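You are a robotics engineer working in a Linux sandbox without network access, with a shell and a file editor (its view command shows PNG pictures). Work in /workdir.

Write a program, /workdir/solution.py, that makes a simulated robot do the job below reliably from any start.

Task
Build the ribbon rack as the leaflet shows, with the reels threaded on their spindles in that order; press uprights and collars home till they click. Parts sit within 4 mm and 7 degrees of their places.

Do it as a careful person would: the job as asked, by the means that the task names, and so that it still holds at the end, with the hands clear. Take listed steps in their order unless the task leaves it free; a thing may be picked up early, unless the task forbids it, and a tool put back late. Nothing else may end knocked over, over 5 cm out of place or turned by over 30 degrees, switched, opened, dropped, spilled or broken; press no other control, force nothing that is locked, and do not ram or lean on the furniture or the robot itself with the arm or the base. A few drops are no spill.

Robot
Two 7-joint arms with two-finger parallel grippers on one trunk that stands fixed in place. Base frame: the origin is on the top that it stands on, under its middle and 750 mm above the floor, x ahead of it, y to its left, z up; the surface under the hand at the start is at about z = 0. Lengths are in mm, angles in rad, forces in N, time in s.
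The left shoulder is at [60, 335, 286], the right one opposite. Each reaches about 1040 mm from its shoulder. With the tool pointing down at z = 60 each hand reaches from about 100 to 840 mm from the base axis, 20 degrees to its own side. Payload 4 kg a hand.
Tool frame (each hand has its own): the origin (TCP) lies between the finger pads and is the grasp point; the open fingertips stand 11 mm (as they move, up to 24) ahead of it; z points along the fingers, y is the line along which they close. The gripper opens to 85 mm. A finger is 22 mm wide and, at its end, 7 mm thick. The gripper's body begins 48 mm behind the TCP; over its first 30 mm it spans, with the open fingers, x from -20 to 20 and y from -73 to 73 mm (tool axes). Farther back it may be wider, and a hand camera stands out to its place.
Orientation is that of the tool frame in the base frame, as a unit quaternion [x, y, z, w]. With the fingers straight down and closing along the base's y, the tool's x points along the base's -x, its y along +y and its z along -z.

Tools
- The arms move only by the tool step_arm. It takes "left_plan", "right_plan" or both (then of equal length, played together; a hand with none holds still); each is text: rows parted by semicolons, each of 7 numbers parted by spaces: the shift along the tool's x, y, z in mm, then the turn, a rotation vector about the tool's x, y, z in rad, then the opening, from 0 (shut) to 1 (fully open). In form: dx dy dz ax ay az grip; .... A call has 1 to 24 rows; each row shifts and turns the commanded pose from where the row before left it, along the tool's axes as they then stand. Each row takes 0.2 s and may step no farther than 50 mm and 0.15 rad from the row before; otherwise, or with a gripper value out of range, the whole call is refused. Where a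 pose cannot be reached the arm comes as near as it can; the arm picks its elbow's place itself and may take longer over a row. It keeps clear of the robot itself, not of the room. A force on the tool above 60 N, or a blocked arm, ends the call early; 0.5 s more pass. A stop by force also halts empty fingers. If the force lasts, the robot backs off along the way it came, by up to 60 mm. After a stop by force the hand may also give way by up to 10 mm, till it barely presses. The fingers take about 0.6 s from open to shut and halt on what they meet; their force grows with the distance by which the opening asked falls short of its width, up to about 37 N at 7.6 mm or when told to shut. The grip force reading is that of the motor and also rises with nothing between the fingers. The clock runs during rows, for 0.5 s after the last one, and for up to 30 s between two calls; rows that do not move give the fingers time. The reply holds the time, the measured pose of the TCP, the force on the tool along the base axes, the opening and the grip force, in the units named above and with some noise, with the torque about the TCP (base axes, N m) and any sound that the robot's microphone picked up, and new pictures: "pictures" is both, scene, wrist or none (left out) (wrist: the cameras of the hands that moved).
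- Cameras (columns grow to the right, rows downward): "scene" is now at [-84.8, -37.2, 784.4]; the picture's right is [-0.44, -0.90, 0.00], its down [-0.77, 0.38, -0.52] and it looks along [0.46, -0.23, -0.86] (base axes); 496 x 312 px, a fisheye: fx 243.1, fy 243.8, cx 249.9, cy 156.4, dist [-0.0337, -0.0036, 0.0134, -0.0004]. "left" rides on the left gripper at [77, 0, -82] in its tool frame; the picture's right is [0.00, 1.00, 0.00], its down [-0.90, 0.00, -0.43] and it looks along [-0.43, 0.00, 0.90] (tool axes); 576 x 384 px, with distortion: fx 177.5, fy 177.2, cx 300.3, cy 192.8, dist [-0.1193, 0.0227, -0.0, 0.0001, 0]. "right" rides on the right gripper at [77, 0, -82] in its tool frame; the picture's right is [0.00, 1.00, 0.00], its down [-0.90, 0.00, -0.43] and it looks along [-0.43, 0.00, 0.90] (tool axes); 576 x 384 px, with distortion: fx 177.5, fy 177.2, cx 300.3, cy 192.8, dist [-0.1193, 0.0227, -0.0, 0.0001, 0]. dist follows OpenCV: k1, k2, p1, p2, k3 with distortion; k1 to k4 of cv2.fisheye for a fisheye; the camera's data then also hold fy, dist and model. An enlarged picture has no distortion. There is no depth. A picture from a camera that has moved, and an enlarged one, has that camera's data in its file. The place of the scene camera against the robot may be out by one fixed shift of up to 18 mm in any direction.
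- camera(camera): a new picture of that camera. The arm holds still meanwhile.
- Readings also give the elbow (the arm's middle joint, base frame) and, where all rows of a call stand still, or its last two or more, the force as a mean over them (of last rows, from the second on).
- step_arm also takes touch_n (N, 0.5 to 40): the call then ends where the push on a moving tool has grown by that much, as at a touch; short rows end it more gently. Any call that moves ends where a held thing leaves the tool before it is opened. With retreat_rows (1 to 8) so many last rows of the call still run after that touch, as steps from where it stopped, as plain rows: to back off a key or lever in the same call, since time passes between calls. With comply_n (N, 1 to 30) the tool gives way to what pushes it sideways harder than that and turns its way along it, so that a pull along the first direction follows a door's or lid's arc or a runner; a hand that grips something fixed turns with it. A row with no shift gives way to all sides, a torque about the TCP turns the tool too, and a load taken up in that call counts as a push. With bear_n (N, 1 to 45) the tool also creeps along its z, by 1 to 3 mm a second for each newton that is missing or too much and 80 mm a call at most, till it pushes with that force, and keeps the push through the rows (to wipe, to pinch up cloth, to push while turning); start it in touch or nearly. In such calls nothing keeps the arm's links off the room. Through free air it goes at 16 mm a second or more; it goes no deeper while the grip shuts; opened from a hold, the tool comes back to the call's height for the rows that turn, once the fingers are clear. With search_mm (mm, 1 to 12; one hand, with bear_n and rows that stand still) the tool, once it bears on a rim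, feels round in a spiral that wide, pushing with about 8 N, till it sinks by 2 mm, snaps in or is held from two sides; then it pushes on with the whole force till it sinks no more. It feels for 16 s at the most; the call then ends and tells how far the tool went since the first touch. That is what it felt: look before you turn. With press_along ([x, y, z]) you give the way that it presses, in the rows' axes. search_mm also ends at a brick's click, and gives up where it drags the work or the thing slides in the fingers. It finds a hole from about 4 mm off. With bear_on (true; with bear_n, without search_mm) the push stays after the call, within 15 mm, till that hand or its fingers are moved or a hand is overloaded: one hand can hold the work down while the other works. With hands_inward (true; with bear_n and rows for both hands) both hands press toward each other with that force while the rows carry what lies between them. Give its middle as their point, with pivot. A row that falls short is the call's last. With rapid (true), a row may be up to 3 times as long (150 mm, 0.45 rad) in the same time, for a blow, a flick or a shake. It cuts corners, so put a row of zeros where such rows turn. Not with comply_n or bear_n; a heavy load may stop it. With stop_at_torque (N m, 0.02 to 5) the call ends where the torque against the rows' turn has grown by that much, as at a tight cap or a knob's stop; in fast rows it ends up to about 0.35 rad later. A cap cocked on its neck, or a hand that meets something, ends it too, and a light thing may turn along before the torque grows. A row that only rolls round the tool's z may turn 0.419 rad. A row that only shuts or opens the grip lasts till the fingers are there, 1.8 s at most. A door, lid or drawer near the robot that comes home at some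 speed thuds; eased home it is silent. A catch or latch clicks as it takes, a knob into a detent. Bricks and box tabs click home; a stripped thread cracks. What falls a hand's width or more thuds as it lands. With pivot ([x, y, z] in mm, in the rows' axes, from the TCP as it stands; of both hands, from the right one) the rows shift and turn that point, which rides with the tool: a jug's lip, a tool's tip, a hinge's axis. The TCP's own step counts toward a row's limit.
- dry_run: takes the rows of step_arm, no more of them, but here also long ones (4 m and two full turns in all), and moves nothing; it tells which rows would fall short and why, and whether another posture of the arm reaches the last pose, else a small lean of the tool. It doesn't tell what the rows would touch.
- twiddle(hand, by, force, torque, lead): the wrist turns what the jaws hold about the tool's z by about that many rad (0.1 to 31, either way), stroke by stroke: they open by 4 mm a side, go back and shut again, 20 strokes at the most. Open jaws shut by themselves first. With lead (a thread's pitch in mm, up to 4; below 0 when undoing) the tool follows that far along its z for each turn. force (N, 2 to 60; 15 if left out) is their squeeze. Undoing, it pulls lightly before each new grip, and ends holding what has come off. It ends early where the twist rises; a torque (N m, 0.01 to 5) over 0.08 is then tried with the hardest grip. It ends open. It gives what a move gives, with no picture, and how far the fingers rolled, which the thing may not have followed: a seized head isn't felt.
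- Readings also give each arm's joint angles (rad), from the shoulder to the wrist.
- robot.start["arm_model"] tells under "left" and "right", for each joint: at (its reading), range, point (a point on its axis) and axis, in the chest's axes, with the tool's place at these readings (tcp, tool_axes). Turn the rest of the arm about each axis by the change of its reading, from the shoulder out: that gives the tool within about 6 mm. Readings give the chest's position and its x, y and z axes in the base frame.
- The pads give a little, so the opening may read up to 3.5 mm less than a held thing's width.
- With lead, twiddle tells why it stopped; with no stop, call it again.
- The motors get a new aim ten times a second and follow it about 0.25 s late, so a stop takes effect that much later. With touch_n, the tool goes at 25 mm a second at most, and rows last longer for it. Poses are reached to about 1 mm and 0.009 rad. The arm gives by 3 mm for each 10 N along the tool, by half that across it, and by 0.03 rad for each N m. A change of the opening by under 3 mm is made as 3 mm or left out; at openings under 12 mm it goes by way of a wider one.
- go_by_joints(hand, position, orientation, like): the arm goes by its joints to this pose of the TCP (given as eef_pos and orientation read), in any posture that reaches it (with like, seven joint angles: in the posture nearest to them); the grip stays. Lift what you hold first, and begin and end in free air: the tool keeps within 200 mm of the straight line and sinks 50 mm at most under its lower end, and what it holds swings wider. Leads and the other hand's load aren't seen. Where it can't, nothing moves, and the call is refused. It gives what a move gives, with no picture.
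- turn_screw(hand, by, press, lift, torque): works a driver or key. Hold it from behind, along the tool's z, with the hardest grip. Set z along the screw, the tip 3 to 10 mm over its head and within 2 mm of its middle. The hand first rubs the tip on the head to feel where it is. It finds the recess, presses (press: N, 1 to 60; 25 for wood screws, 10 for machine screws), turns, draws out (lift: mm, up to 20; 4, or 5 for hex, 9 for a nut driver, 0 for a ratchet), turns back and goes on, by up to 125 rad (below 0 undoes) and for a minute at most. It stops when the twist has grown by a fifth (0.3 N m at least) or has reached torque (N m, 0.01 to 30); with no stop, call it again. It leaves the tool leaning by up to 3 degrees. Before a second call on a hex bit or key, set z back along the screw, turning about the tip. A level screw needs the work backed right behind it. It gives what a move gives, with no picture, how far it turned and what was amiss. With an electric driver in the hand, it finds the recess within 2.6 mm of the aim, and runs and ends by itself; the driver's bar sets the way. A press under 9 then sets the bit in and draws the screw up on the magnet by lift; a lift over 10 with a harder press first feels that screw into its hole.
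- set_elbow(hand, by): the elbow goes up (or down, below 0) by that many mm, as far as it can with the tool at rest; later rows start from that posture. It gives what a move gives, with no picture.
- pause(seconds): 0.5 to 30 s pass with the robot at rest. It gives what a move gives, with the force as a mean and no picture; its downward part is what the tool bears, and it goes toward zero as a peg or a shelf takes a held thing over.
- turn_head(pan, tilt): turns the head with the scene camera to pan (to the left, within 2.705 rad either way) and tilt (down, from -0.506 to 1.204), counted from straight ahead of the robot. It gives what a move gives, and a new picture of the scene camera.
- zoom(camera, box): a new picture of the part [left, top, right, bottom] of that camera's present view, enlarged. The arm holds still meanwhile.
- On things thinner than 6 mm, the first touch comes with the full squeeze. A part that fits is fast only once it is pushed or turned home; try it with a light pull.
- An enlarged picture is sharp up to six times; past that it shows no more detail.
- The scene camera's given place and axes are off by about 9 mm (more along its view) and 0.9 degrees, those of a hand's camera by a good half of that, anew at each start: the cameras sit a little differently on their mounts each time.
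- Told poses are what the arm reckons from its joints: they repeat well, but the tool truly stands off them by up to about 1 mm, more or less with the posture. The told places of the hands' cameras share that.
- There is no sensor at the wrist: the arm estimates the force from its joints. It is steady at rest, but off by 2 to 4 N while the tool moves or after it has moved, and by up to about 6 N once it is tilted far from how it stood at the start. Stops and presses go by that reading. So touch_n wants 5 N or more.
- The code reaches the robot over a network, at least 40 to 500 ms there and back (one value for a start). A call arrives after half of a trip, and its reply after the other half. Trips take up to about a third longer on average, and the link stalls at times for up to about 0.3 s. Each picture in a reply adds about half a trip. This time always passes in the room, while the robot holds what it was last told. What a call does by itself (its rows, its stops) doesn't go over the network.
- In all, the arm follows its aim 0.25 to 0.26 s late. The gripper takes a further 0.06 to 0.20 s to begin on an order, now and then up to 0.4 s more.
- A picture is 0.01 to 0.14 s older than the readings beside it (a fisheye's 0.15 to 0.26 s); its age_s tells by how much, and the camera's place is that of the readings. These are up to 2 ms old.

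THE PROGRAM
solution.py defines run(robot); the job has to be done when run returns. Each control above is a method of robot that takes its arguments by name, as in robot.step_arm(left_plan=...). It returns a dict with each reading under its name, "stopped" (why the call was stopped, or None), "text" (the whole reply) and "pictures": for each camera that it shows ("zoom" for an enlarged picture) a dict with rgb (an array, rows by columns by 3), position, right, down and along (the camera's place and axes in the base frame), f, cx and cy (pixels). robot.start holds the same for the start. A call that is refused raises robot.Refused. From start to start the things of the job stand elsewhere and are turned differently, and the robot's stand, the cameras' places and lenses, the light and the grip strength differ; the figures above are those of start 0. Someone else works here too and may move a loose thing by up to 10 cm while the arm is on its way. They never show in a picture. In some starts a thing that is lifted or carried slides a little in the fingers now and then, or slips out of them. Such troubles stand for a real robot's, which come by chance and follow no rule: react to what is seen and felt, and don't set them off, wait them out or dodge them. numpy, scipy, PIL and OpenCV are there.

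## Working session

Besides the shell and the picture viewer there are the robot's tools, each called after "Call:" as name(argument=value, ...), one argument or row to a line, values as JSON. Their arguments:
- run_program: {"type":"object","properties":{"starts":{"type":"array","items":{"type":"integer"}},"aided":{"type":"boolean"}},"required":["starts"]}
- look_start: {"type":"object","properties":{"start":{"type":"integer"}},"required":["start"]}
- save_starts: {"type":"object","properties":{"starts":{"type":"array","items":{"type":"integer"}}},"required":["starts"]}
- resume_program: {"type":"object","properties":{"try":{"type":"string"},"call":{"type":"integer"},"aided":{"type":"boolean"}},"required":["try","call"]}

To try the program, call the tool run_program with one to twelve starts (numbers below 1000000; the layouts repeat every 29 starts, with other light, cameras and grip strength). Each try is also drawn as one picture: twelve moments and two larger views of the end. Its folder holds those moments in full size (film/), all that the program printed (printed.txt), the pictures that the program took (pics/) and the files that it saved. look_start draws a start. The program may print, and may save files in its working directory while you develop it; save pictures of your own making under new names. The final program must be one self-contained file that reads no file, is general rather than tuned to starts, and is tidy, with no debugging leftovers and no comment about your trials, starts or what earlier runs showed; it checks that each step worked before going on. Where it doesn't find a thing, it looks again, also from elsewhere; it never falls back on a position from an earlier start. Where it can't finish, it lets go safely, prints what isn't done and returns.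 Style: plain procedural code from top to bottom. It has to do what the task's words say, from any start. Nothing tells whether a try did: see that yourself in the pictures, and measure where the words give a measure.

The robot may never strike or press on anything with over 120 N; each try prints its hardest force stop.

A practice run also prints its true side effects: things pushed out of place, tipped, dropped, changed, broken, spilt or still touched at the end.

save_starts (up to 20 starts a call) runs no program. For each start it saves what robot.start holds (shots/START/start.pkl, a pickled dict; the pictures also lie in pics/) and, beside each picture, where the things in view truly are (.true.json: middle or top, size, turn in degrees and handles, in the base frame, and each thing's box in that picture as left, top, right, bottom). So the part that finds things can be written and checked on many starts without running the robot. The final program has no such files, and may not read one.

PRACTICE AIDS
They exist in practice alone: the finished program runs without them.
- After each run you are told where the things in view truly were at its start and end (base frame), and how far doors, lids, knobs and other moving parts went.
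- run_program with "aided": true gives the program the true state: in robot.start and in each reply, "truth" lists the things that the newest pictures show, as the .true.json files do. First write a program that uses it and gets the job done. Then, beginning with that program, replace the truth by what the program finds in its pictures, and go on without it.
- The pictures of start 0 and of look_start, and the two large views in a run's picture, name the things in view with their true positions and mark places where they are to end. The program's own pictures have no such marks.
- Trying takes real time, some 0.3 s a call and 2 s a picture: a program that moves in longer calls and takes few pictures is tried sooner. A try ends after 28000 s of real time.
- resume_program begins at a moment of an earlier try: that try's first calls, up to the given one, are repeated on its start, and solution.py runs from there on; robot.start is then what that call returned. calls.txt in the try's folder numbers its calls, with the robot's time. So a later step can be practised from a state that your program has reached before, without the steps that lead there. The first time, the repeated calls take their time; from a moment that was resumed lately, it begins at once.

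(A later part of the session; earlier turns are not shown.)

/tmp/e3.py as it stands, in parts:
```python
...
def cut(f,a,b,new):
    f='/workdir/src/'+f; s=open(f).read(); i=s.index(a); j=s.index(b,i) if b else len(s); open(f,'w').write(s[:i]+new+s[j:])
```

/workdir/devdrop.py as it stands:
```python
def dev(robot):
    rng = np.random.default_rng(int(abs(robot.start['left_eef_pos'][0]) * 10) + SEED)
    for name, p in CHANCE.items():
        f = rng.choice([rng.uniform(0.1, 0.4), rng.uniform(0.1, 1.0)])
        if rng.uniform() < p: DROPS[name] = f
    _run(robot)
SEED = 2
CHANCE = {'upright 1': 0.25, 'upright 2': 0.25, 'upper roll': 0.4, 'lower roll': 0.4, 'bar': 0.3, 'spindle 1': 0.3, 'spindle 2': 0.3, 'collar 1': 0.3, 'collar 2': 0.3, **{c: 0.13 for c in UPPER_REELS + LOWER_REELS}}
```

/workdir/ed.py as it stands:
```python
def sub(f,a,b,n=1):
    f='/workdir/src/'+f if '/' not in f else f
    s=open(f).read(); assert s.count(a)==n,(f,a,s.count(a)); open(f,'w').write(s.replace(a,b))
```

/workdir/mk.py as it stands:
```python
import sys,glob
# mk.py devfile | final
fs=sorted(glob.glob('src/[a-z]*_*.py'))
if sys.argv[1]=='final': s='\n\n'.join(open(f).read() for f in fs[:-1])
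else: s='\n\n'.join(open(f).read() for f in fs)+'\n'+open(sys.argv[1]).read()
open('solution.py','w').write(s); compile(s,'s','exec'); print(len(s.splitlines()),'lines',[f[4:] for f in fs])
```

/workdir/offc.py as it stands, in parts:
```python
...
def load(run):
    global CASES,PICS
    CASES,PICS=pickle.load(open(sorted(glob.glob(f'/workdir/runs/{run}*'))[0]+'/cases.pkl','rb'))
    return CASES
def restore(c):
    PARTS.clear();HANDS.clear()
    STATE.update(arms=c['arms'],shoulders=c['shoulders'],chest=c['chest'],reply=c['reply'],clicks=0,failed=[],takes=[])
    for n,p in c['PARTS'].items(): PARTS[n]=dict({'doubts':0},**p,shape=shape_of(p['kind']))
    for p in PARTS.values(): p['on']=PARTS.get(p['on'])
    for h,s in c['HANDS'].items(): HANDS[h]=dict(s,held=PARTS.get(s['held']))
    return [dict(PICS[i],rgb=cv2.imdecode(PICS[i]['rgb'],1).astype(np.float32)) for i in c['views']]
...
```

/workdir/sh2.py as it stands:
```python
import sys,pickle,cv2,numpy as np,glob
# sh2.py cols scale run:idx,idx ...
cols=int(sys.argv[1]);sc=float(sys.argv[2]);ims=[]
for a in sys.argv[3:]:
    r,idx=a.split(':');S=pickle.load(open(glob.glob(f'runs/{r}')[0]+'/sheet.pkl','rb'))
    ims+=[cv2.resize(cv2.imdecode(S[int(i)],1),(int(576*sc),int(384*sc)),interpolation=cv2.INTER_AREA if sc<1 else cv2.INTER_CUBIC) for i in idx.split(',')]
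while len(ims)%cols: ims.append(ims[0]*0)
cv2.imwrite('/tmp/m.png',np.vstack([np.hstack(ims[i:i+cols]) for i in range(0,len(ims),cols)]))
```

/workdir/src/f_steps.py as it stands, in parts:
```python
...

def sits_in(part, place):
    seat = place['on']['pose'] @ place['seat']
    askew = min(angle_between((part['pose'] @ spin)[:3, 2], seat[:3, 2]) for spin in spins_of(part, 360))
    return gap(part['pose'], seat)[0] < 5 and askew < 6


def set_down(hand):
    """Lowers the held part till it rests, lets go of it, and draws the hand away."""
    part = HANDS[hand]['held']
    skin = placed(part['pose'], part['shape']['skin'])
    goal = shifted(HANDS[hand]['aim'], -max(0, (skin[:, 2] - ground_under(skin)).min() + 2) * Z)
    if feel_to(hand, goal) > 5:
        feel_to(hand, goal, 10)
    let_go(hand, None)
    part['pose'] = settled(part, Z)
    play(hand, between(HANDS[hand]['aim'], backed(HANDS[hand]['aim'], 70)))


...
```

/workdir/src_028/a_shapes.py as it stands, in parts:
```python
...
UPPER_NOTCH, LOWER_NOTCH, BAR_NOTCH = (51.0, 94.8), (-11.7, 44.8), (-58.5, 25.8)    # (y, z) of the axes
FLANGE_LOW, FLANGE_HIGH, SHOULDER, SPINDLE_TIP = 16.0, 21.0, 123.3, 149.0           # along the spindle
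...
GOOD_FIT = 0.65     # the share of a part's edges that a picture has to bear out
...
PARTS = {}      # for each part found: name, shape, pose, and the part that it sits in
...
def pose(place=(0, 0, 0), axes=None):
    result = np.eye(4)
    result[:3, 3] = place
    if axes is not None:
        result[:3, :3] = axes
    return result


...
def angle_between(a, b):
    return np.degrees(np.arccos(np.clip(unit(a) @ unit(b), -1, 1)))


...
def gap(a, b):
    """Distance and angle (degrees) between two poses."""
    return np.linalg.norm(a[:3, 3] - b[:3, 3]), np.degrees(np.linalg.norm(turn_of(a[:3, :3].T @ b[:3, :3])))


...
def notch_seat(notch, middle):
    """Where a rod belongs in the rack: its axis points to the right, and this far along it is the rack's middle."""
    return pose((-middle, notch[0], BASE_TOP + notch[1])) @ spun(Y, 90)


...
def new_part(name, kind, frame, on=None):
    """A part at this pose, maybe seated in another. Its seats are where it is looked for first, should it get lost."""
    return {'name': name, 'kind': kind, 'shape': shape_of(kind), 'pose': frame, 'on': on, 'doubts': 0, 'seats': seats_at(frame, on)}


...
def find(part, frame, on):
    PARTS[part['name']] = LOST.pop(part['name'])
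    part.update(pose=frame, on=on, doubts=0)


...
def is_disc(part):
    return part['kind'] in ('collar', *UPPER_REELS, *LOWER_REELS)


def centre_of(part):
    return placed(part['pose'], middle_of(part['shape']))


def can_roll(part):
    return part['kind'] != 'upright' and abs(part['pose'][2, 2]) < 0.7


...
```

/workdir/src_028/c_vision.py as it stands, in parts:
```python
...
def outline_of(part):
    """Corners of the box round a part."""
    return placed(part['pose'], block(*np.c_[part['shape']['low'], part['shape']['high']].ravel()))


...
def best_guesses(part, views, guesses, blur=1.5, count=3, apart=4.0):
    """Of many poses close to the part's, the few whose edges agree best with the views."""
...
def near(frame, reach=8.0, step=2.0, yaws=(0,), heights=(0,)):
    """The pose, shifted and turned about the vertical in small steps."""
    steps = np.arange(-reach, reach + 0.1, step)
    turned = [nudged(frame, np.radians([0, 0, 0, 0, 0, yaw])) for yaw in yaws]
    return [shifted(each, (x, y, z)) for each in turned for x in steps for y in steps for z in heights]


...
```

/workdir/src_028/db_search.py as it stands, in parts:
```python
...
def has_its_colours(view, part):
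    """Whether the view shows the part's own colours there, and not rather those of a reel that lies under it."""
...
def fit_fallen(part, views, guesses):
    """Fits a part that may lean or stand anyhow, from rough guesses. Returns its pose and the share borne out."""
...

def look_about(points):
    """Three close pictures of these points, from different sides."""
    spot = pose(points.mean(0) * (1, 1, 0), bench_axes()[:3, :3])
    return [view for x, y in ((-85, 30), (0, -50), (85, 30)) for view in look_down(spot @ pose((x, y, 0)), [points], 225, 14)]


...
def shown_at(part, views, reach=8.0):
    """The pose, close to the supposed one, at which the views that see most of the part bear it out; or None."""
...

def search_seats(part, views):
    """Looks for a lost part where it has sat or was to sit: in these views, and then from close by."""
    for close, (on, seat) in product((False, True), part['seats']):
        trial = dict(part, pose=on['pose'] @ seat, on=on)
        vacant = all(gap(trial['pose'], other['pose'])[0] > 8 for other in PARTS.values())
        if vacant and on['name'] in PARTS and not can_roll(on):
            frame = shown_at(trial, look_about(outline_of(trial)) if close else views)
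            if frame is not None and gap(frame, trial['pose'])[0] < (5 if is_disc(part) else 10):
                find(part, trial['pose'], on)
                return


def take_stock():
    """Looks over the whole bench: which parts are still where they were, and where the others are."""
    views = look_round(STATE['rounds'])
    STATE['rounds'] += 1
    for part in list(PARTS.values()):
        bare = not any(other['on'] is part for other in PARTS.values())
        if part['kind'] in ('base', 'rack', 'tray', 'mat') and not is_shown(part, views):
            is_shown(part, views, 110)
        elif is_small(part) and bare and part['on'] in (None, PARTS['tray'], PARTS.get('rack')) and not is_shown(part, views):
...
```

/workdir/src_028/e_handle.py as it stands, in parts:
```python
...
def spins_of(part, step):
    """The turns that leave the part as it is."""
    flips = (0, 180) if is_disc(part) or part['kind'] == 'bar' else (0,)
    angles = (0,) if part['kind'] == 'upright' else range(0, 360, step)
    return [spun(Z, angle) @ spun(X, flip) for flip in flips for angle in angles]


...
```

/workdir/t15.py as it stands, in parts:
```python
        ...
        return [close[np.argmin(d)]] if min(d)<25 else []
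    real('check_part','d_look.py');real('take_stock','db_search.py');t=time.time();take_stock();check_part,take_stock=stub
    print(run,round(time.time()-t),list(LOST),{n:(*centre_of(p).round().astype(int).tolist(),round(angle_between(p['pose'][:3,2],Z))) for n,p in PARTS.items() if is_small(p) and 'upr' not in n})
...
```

```bash
cd /workdir; python3 sh2.py 2 0.8 029_start2:204,208,237 029_start43:241; sed -n 773,804p runs/029_start43/log.txt | sed 's/ q\[.*\]//' | cut -c1-170
```

```text
[641 t1162.5] fit 242 k262 c641 rest spindle 2 0.82 d[0.8 0.  0. ] r[ 0.1  0.  -0. ] at [ 480.6 -278.5    8.5]
  642 step_arm right 3r  t1164.3 p[479.9, -274.2, 191.5] e[-0.3  0.1 -0.5] F[-1.1, -1.6, -0.4] w31.6 
  643 step_arm right 12r {'touch_n': 6} t1167.1 p[480.2, -274.0, 165.5] e[0.  0.8 7.5] F[-3.5, -2.2, 1.2] w31.6 stopped in row 11 (right hand): the force on the tool chan
  644 step_arm right 3r  t1168.5 p[480.2, -274.0, 165.5] e[ 0.   0.7 -0. ] F[-3.4, -2.2, 1.1] w36.4 
  645 step_arm right 4r  t1169.9 p[480.2, -274.1, 200.1] e[0.  0.1 0.6] F[0.0, -2.3, -2.8] w36.4 
  646 step_arm right 2r  t1171.0 p[479.8, -273.8, 230.4] e[-0.4  0.4  0.9] F[-3.4, -0.4, -1.5] w36.4 
  647 step_arm right 3r  t1172.5 p[479.8, -273.7, 230.1] e[-0.4  0.5  0.6] F[-3.4, -0.4, -1.5] w12.4 
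  648 step_arm right 2r  t1173.5 p[480.7, -276.3, 190.6] e[ 0.2  0.3 -0.2] F[-0.4, -3.3, 0.3] w12.4 
  649 step_arm right 10r {'touch_n': 6.0} t1175.9 p[480.7, -275.5, 173.8] e[ 0.2  1.1 11. ] F[-2.0, -1.9, 1.6] w12.4 stopped in row 9 (right hand): the force on the tool 
  650 step_arm right 3r  t1177.1 p[480.6, -275.7, 173.5] e[0.1 0.9 3.7] F[-1.0, -1.4, 8.3] w12.4 
  651 step_arm right 3r  t1178.3 p[481.5, -275.5, 173.3] e[1.  1.1 7.5] F[-2.2, -1.3, 15.3] w12.8 
  652 step_arm right 3r  t1179.5 p[482.4, -275.4, 173.4] e[ 1.9  1.2 11.6] F[-3.4, -1.4, 23.5] w12.8 
  653 step_arm right 3r  t1180.7 p[482.6, -274.9, 173.2] e[ 2.1  1.7 15.4] F[-3.5, -0.8, 30.7] w12.8 
  654 step_arm right 3r  t1181.9 p[483.1, -274.3, 173.1] e[ 2.6  2.3 19.3] F[-5.1, -1.1, 39.0] w13.2 
  655 step_arm right 3r  t1183.1 p[483.7, -274.0, 172.8] e[ 3.2  2.6 23. ] F[-6.5, -1.3, 46.6] w13.2 
  656 step_arm right 3r  t1184.3 p[484.1, -273.5, 172.7] e[ 3.6  3.1 26.6] F[-7.2, -0.5, 52.7] w13.6 
  657 step_arm right 5r  t1186.4 p[480.8, -275.8, 173.6] e[0.3 0.8 0.9] F[-0.4, 0.1, 2.9] w11.6 
  658 step_arm right 2r  t1187.4 p[480.7, -276.4, 196.2] e[0.2 0.2 0.4] F[-0.1, -1.0, 0.0] w12.0 
  659 step_arm right 2r  t1188.4 p[480.0, -276.4, 225.9] e[-0.5  0.2  0.1] F[1.0, -2.5, -1.1] w12.0 
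  660 step_arm right 3r  t1189.6 p[480.1, -276.4, 225.5] e[-0.4  0.2 -0.3] F[0.8, -2.4, -1.1] w12.0 
  661 step_arm right 2r  t1190.7 p[480.5, -276.9, 190.6] e[-0.  -0.3 -0.2] F[-0.2, -1.8, 1.4] w12.0 
  662 step_arm right 10r {'touch_n': 6.0} t1193.0 p[481.3, -276.4, 174.0] e[ 0.8  0.2 11.2] F[-2.4, -1.6, 1.3] w12.0 stopped in row 9 (right hand): the force on the tool 
  663 step_arm right 3r  t1194.2 p[481.2, -276.4, 173.7] e[0.7 0.2 3.7] F[-1.2, -0.2, 8.4] w12.0 
  664 step_arm right 3r  t1195.4 p[481.4, -275.3, 173.6] e[0.9 1.3 7.6] F[-2.3, -0.9, 15.9] w12.4 
  665 step_arm right 3r  t1196.6 p[482.3, -275.3, 173.3] e[ 1.8  1.3 11.3] F[-3.6, -0.4, 23.6] w12.4 
  666 step_arm right 3r  t1197.8 p[482.7, -274.8, 173.2] e[ 2.2  1.8 15.2] F[-4.1, -1.3, 29.3] w12.4 
  667 step_arm right 3r  t1199.0 p[483.0, -274.4, 172.8] e[ 2.5  2.2 18.8] F[-4.9, -1.3, 37.0] w12.8 
  668 step_arm right 3r  t1200.2 p[483.7, -274.0, 172.7] e[ 3.2  2.6 22.7] F[-6.0, -1.5, 44.3] w12.8 
  669 step_arm right 3r  t1201.4 p[484.2, -273.3, 172.6] e[ 3.7  3.3 26.6] F[-6.7, -1.6, 53.5] w13.2 
  670 step_arm right 5r  t1202.9 p[481.1, -275.9, 173.8] e[0.6 0.7 1.2] F[0.8, 0.2, 4.2] w12.4 
  671 step_arm right 2r  t1203.9 p[480.1, -276.1, 195.4] e[-0.4  0.5 -0.4] F[-0.1, -0.8, -1.6] w12.0 
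[671 t1203.9] TROUBLE the collar 2 did not click
```

View /tmp/m.png

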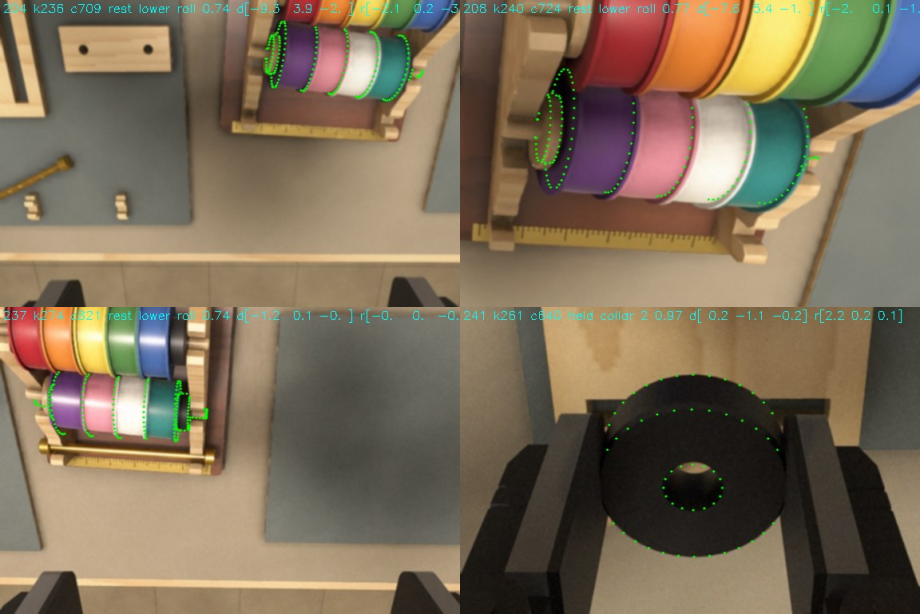

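```bash
cd /workdir; grep -n "rest collar\|rest spindle 2" runs/029_start43/log.txt | awk -F'[][ ]' '$2>570 && $2<730' | cut -c1-150;  python3 sh2.py 2 0.8 029_start43:242,267,237,233
```

```text
721:[592 t1069.4] fit 223 k241 c592 rest collar 2 0.86 d[-1.3 -0.7 -0.5] r[-0.  0. -2.] at [ 713.1 -370.6    5. ]
725:[592 t1069.4] fit 227 k245 c592 rest collar 1 0.39 d[-8.5 -5.6 -3.9] r[-0.3  0.1 -0. ] at [ 471.1 -282.2  132.9]
726:[592 t1069.4] fit 228 k246 c592 rest collar 1 0.33 d[-1.2 -0.2 -0. ] r[-0. -0.  0.] at [ 478.4 -276.9  136.8]
727:[592 t1069.4] fit 229 k247 c592 rest collar 1 0.44 d[-7.9 -2.2 -0.4] r[ 0.1  0.  -0. ] at [ 471.7 -278.9  136.4]
733:[600 t1083.0] fit 230 k248 c600 rest collar 1 0.32 d[ 0.2 -0.1 -0. ] r[ 0.   0.  -0.1] at [ 479.8 -276.8  136.8]
734:[600 t1083.0] fit 231 k249 c600 rest collar 1 0.31 d[-0.3  0.2 -0. ] r[-0.   0.  -0.1] at [ 479.3 -276.5  136.8]
735:[600 t1083.0] fit 232 k250 c600 rest collar 1 0.34 d[ 5.5 -8.2 -3.6] r[-0.5 -0.4  2. ] at [ 485.2 -284.8  133.2]
766:[634 t1151.5] fit 240 k260 c634 rest collar 2 0.97 d[-0.1 -0.4 -0.5] r[-0.  0. -2.] at [ 714.4 -370.2    5. ]
773:[641 t1162.5] fit 242 k262 c641 rest spindle 2 0.82 d[0.8 0.  0. ] r[ 0.1  0.  -0. ] at [ 480.6 -278.5    8.5]
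834:[703 t1252.7] fit 251 k272 c703 rest collar 2 0.96 d[-0.1  1.1 -1.5] r[ 0.4  2.6 -0. ] at [ 480.5 -275.8  135.3]
```

View /tmp/m.png

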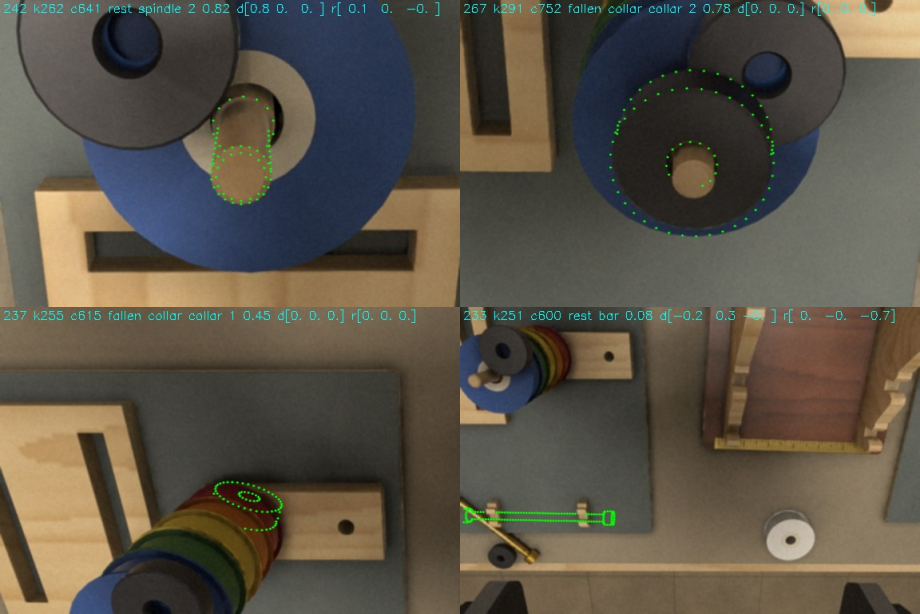

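```bash
cd /workdir; grep -n "def seats_at" -A14 src/*.py; grep -n "def lose" -A22 src/*.py; grep -n "def find(" -A10 src/*.py; grep -n "def look_down" -A25 src/da_survey.py
```

```text
src/a_shapes.py:305:def seats_at(frame, on):
src/a_shapes.py-306-    return [] if on is None else [(on, inverse(on['pose']) @ frame)]
src/a_shapes.py-307-
src/a_shapes.py-308-
src/a_shapes.py-309-def add_part(name, kind, frame, on=None):
src/a_shapes.py-310-    PARTS[name] = new_part(name, kind, frame, on)
src/a_shapes.py-311-    return PARTS[name]
src/a_shapes.py-312-
src/a_shapes.py-313-
src/a_shapes.py-314-def release(part, on):
src/a_shapes.py-315-    part.pop('hand', None)
src/a_shapes.py-316-    part.pop('in_hand', None)
src/a_shapes.py-317-    part['on'] = on
src/a_shapes.py-318-
src/a_shapes.py-319-
src/a_shapes.py:320:def lose(part):
src/a_shapes.py-321-    LOST[part['name']] = PARTS.pop(part['name'], part)
src/a_shapes.py-322-    part['last_seen'] = centre_of(part)
src/a_shapes.py-323-    release(part, None)
src/a_shapes.py-324-    for reel in unpack(part):
src/a_shapes.py-325-        lose(reel)
src/a_shapes.py-326-
src/a_shapes.py-327-
src/a_shapes.py-328-def pack(spindle, colours):
src/a_shapes.py-329-    """Lets a lying spindle count as one part with those of its reels that it passes through."""
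src/a_shapes.py-330-    for reel in [PARTS[colour] for colour in colours if colour in PARTS and spindle['name'] in PARTS and can_roll(spindle)]:
src/a_shapes.py-331-        if distance_to(spindle, [centre_of(reel)]) < 2:
src/a_shapes.py-332-            del PARTS[reel['name']]
src/a_shapes.py-333-            spindle.update(kind=f"spindle with reels up to {reel['name']}",
src/a_shapes.py-334-                           shape=united(spindle['shape'], [(reel['shape'], inverse(spindle['pose']) @ reel['pose'])]))
src/a_shapes.py-335-
src/a_shapes.py-336-
src/a_shapes.py-337-def unpack(part):
src/a_shapes.py-338-    """Lets the loose reels on a spindle count as parts of their own again. Returns them."""
src/a_shapes.py-339-    reels = [add_part(colour, colour, part['pose'] @ reel_seat(colour), part) for colour in OPEN_ROLLS.get(part['kind'], ())]
src/a_shapes.py-340-    if reels:
src/a_shapes.py-341-        part.update(kind='spindle', shape=shape_of('spindle'))
src/a_shapes.py-342-    return reels
src/a_shapes.py:345:def find(part, frame, on):
src/a_shapes.py-346-    PARTS[part['name']] = LOST.pop(part['name'])
src/a_shapes.py-347-    part.update(pose=frame, on=on, doubts=0)
src/a_shapes.py-348-
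src/a_shapes.py-349-
src/a_shapes.py-350-def move_part(part, frame):
src/a_shapes.py-351-    """Gives the part a new pose, and takes along what sits in it."""
src/a_shapes.py-352-    for other in PARTS.values():
src/a_shapes.py-353-        if other['on'] is part:
src/a_shapes.py-354-            move_part(other, frame @ inverse(part['pose']) @ other['pose'])
src/a_shapes.py-355-    part['pose'] = frame
80:def look_down(spot, regions, height=HIGH, margin=0):
81-    """Pictures of regions (sets of points), taken from above the spot, with the hand at this height or higher."""
82-    for height in np.arange(height, HIGH + 1, 30):
83-        goal = lookout(spot[:3, 3], (height + 82) / np.cos(np.radians(9)), yaw_of(spot) - 90, 9)
84-        stretch = {hand: np.linalg.norm(placed(goal, (0, 0, -309)) - STATE['shoulders'][hand]) for hand in HANDS}
85-        for hand in sorted(HANDS, key=lambda hand: abs(stretch[hand] - 560)):
86-            if stretch[hand] < 730 and clearance([goal], 85) > 20:
87-                park(other_hand(hand))
88-                if HANDS[hand]['grip'] < 1:
89-                    set_opening(hand, 85)
90-                with suppress(Trouble):
91-                    if travel(hand, goal):
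92-                        return [snap(hand, region, margin) for region in regions]
93-    return []
94-
95-
96-def tile(spot, y, width, depth):
97-    return placed(spot, block(-width / 2, width / 2, y - depth / 2, y + depth / 2, 10, 10))
98-
99-
100-def find_bench():
101-    """Finds base, tray, mat and leaflet, from more and more places. Returns the pictures."""
102-    views = []
103-    for spots in (((480, -230), (450, 130)), ((560, -80), (330, 60)), ((330, -300), (500, 330))):
104-        for x, y in spots:
105-            spot = pose((x, y, 0)) @ spun(Z, 90)
```

```bash
cd /workdir; grep -n "sits_in" src/*.py | cut -c1-120; python3 - <<'E'
exec(open('/tmp/e3.py').read())
cut('db_search.py','def search_seats','def take_stock','''def shown_astray(part, views):
    """The pose at which the views show the part askew in or beside the seat that it is supposed in; or None."""
    guesses = best_guesses(part, views, near(part['pose'], 26, 2, heights=(0, 6)))
    frame, share = fit_fallen(part, views, [part['pose']] + guesses) if len(views) > 1 else (None, 0)
    astray = dict(part, pose=frame)
    if share > GOOD_FIT + 0.05 and not sits_at(astray, part['pose']) and any(has_its_colours(view, astray) for view in views):
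        return frame
    return None


def search_seats(part, views):
    """Looks for a lost part where it has sat or was to sit: in these views, and then from close by."""
    for close, (on, seat) in product((False, True), part['seats']):
        trial = dict(part, pose=on['pose'] @ seat, on=on)
        vacant = all(gap(trial['pose'], other['pose'])[0] > 8 for other in PARTS.values())
        if vacant and on['name'] in PARTS and not can_roll(on) and (close or on['kind'] != 'rack'):
            looks = look_about(outline_of(trial), 30) if close else views
            frame = shown_astray(trial, looks) if close and 'taken_from' in part else None
            if frame is not None:
                return find(part, frame, None)
            frame = shown_at(trial, looks)
            if frame is not None and gap(frame, trial['pose'])[0] < (5 if is_disc(part) else 10):
                return find(part, trial['pose'], on)
    return None


''')
sub('db_search.py','''def look_about(points):''','''def look_about(points, margin=14):''')
sub('db_search.py','''[points], 225, 14)]''','''[points], 225, margin)]''')
cut('f_steps.py','def sits_in','def set_down','''def sits_at(part, seat):
    askew = min(angle_between((part['pose'] @ spin)[:3, 2], seat[:3, 2]) for spin in spins_of(part, 360))
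    return gap(part['pose'], seat)[0] < 5 and askew < (6 if seat[2, 2] > 0.5 else 4)


def sits_in(part, place):
    return sits_at(part, place['on']['pose'] @ place['seat'])


''')
E
cat > t36.py <<'E'
exec(open('offc.py').read())
C=load('029_start43'); views=sum([restore(C[k]) for k in (248,249,250)],[])
sp=PARTS['spindle 2']; trial=new_part('collar 1','collar',sp['pose']@pose((0,0,SHOULDER+5)),sp); t=time.time()
print(shown_astray(trial,views),time.time()-t)
print(fit_fallen(trial, views, [trial['pose']] + best_guesses(trial, views, near(trial['pose'], 26, 2, heights=(0, 6)))))
C=load('029_start2'); views=sum([restore(C[k]) for k in (236,240)],[])
rack=PARTS['rack']; trial=new_part('lower roll','lower roll',rack['pose']@notch_seat(LOWER_NOTCH,74.6),rack); t=time.time()
f=shown_astray(trial,views); print(f,time.time()-t)
f,s=fit_fallen(trial, views, [trial['pose']] + best_guesses(trial, views, near(trial['pose'], 26, 2, heights=(0, 6)))); print(centre_of(dict(trial,pose=f)),f[:3,2],s,gap(f,trial['pose']))
E
python3 t36.py
```

```text
src/f_steps.py:243:    if not place['click'] and not (check_part(part, [snap_part(hand, part)]) and sits_in(part, place)
src/f_steps.py:251:    if not (part['on'] is place['on'] if place['click'] else sits_in(part, place)):
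src/f_steps.py:264:def sits_in(part, place):
[[   0.04   -1.      0.02  464.23]
 [   1.      0.04    0.04 -262.12]
 [  -0.04    0.02    1.    135.53]
 [   0.      0.      0.      1.  ]] 1.1714508533477783
(array([[   0.04,   -1.  ,    0.02,  464.23],
       [   1.  ,    0.04,    0.04, -262.12],
       [  -0.04,    0.02,    1.  ,  135.53],
       [   0.  ,    0.  ,    0.  ,    1.  ]]), 0.9237284430683405)
[[  -0.02   -0.99    0.11  475.32]
 [  -0.12    0.11    0.99 -128.35]
 [  -0.99    0.     -0.12   83.36]
 [   0.      0.      0.      1.  ]] 0.771399736404419
[483.5  -54.83  74.48] [ 0.11  0.99 -0.12] 0.7900274919925607 (np.float64(18.97861397905098), np.float64(7.616123697186421))
```

```bash
cd /workdir; cp -r src src_030; sed -i 's/^SEED = 2/SEED = 3/; s/rng.choice(\[rng.uniform(0.1, 0.4), rng.uniform(0.1, 1.0)\])/rng.choice([rng.uniform(0.1, 0.4), rng.uniform(0.1, 1.0), rng.uniform(0.8, 1.0)])/' devdrop.py; cat devdrop.py; python3 mk.py devdrop.py
```

```text
def dev(robot):
    rng = np.random.default_rng(int(abs(robot.start['left_eef_pos'][0]) * 10) + SEED)
    for name, p in CHANCE.items():
        f = rng.choice([rng.uniform(0.1, 0.4), rng.uniform(0.1, 1.0), rng.uniform(0.8, 1.0)])
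        if rng.uniform() < p: DROPS[name] = f
    _run(robot)
SEED = 3
CHANCE = {'upright 1': 0.25, 'upright 2': 0.25, 'upper roll': 0.4, 'lower roll': 0.4, 'bar': 0.3, 'spindle 1': 0.3, 'spindle 2': 0.3, 'collar 1': 0.3, 'collar 2': 0.3, **{c: 0.13 for c in UPPER_REELS + LOWER_REELS}}
2416 lines ['a_shapes.py', 'b_motion.py', 'c_vision.py', 'd_look.py', 'da_survey.py', 'db_search.py', 'e_handle.py', 'f_steps.py', 'g_main.py', 'z_dev.py']
```

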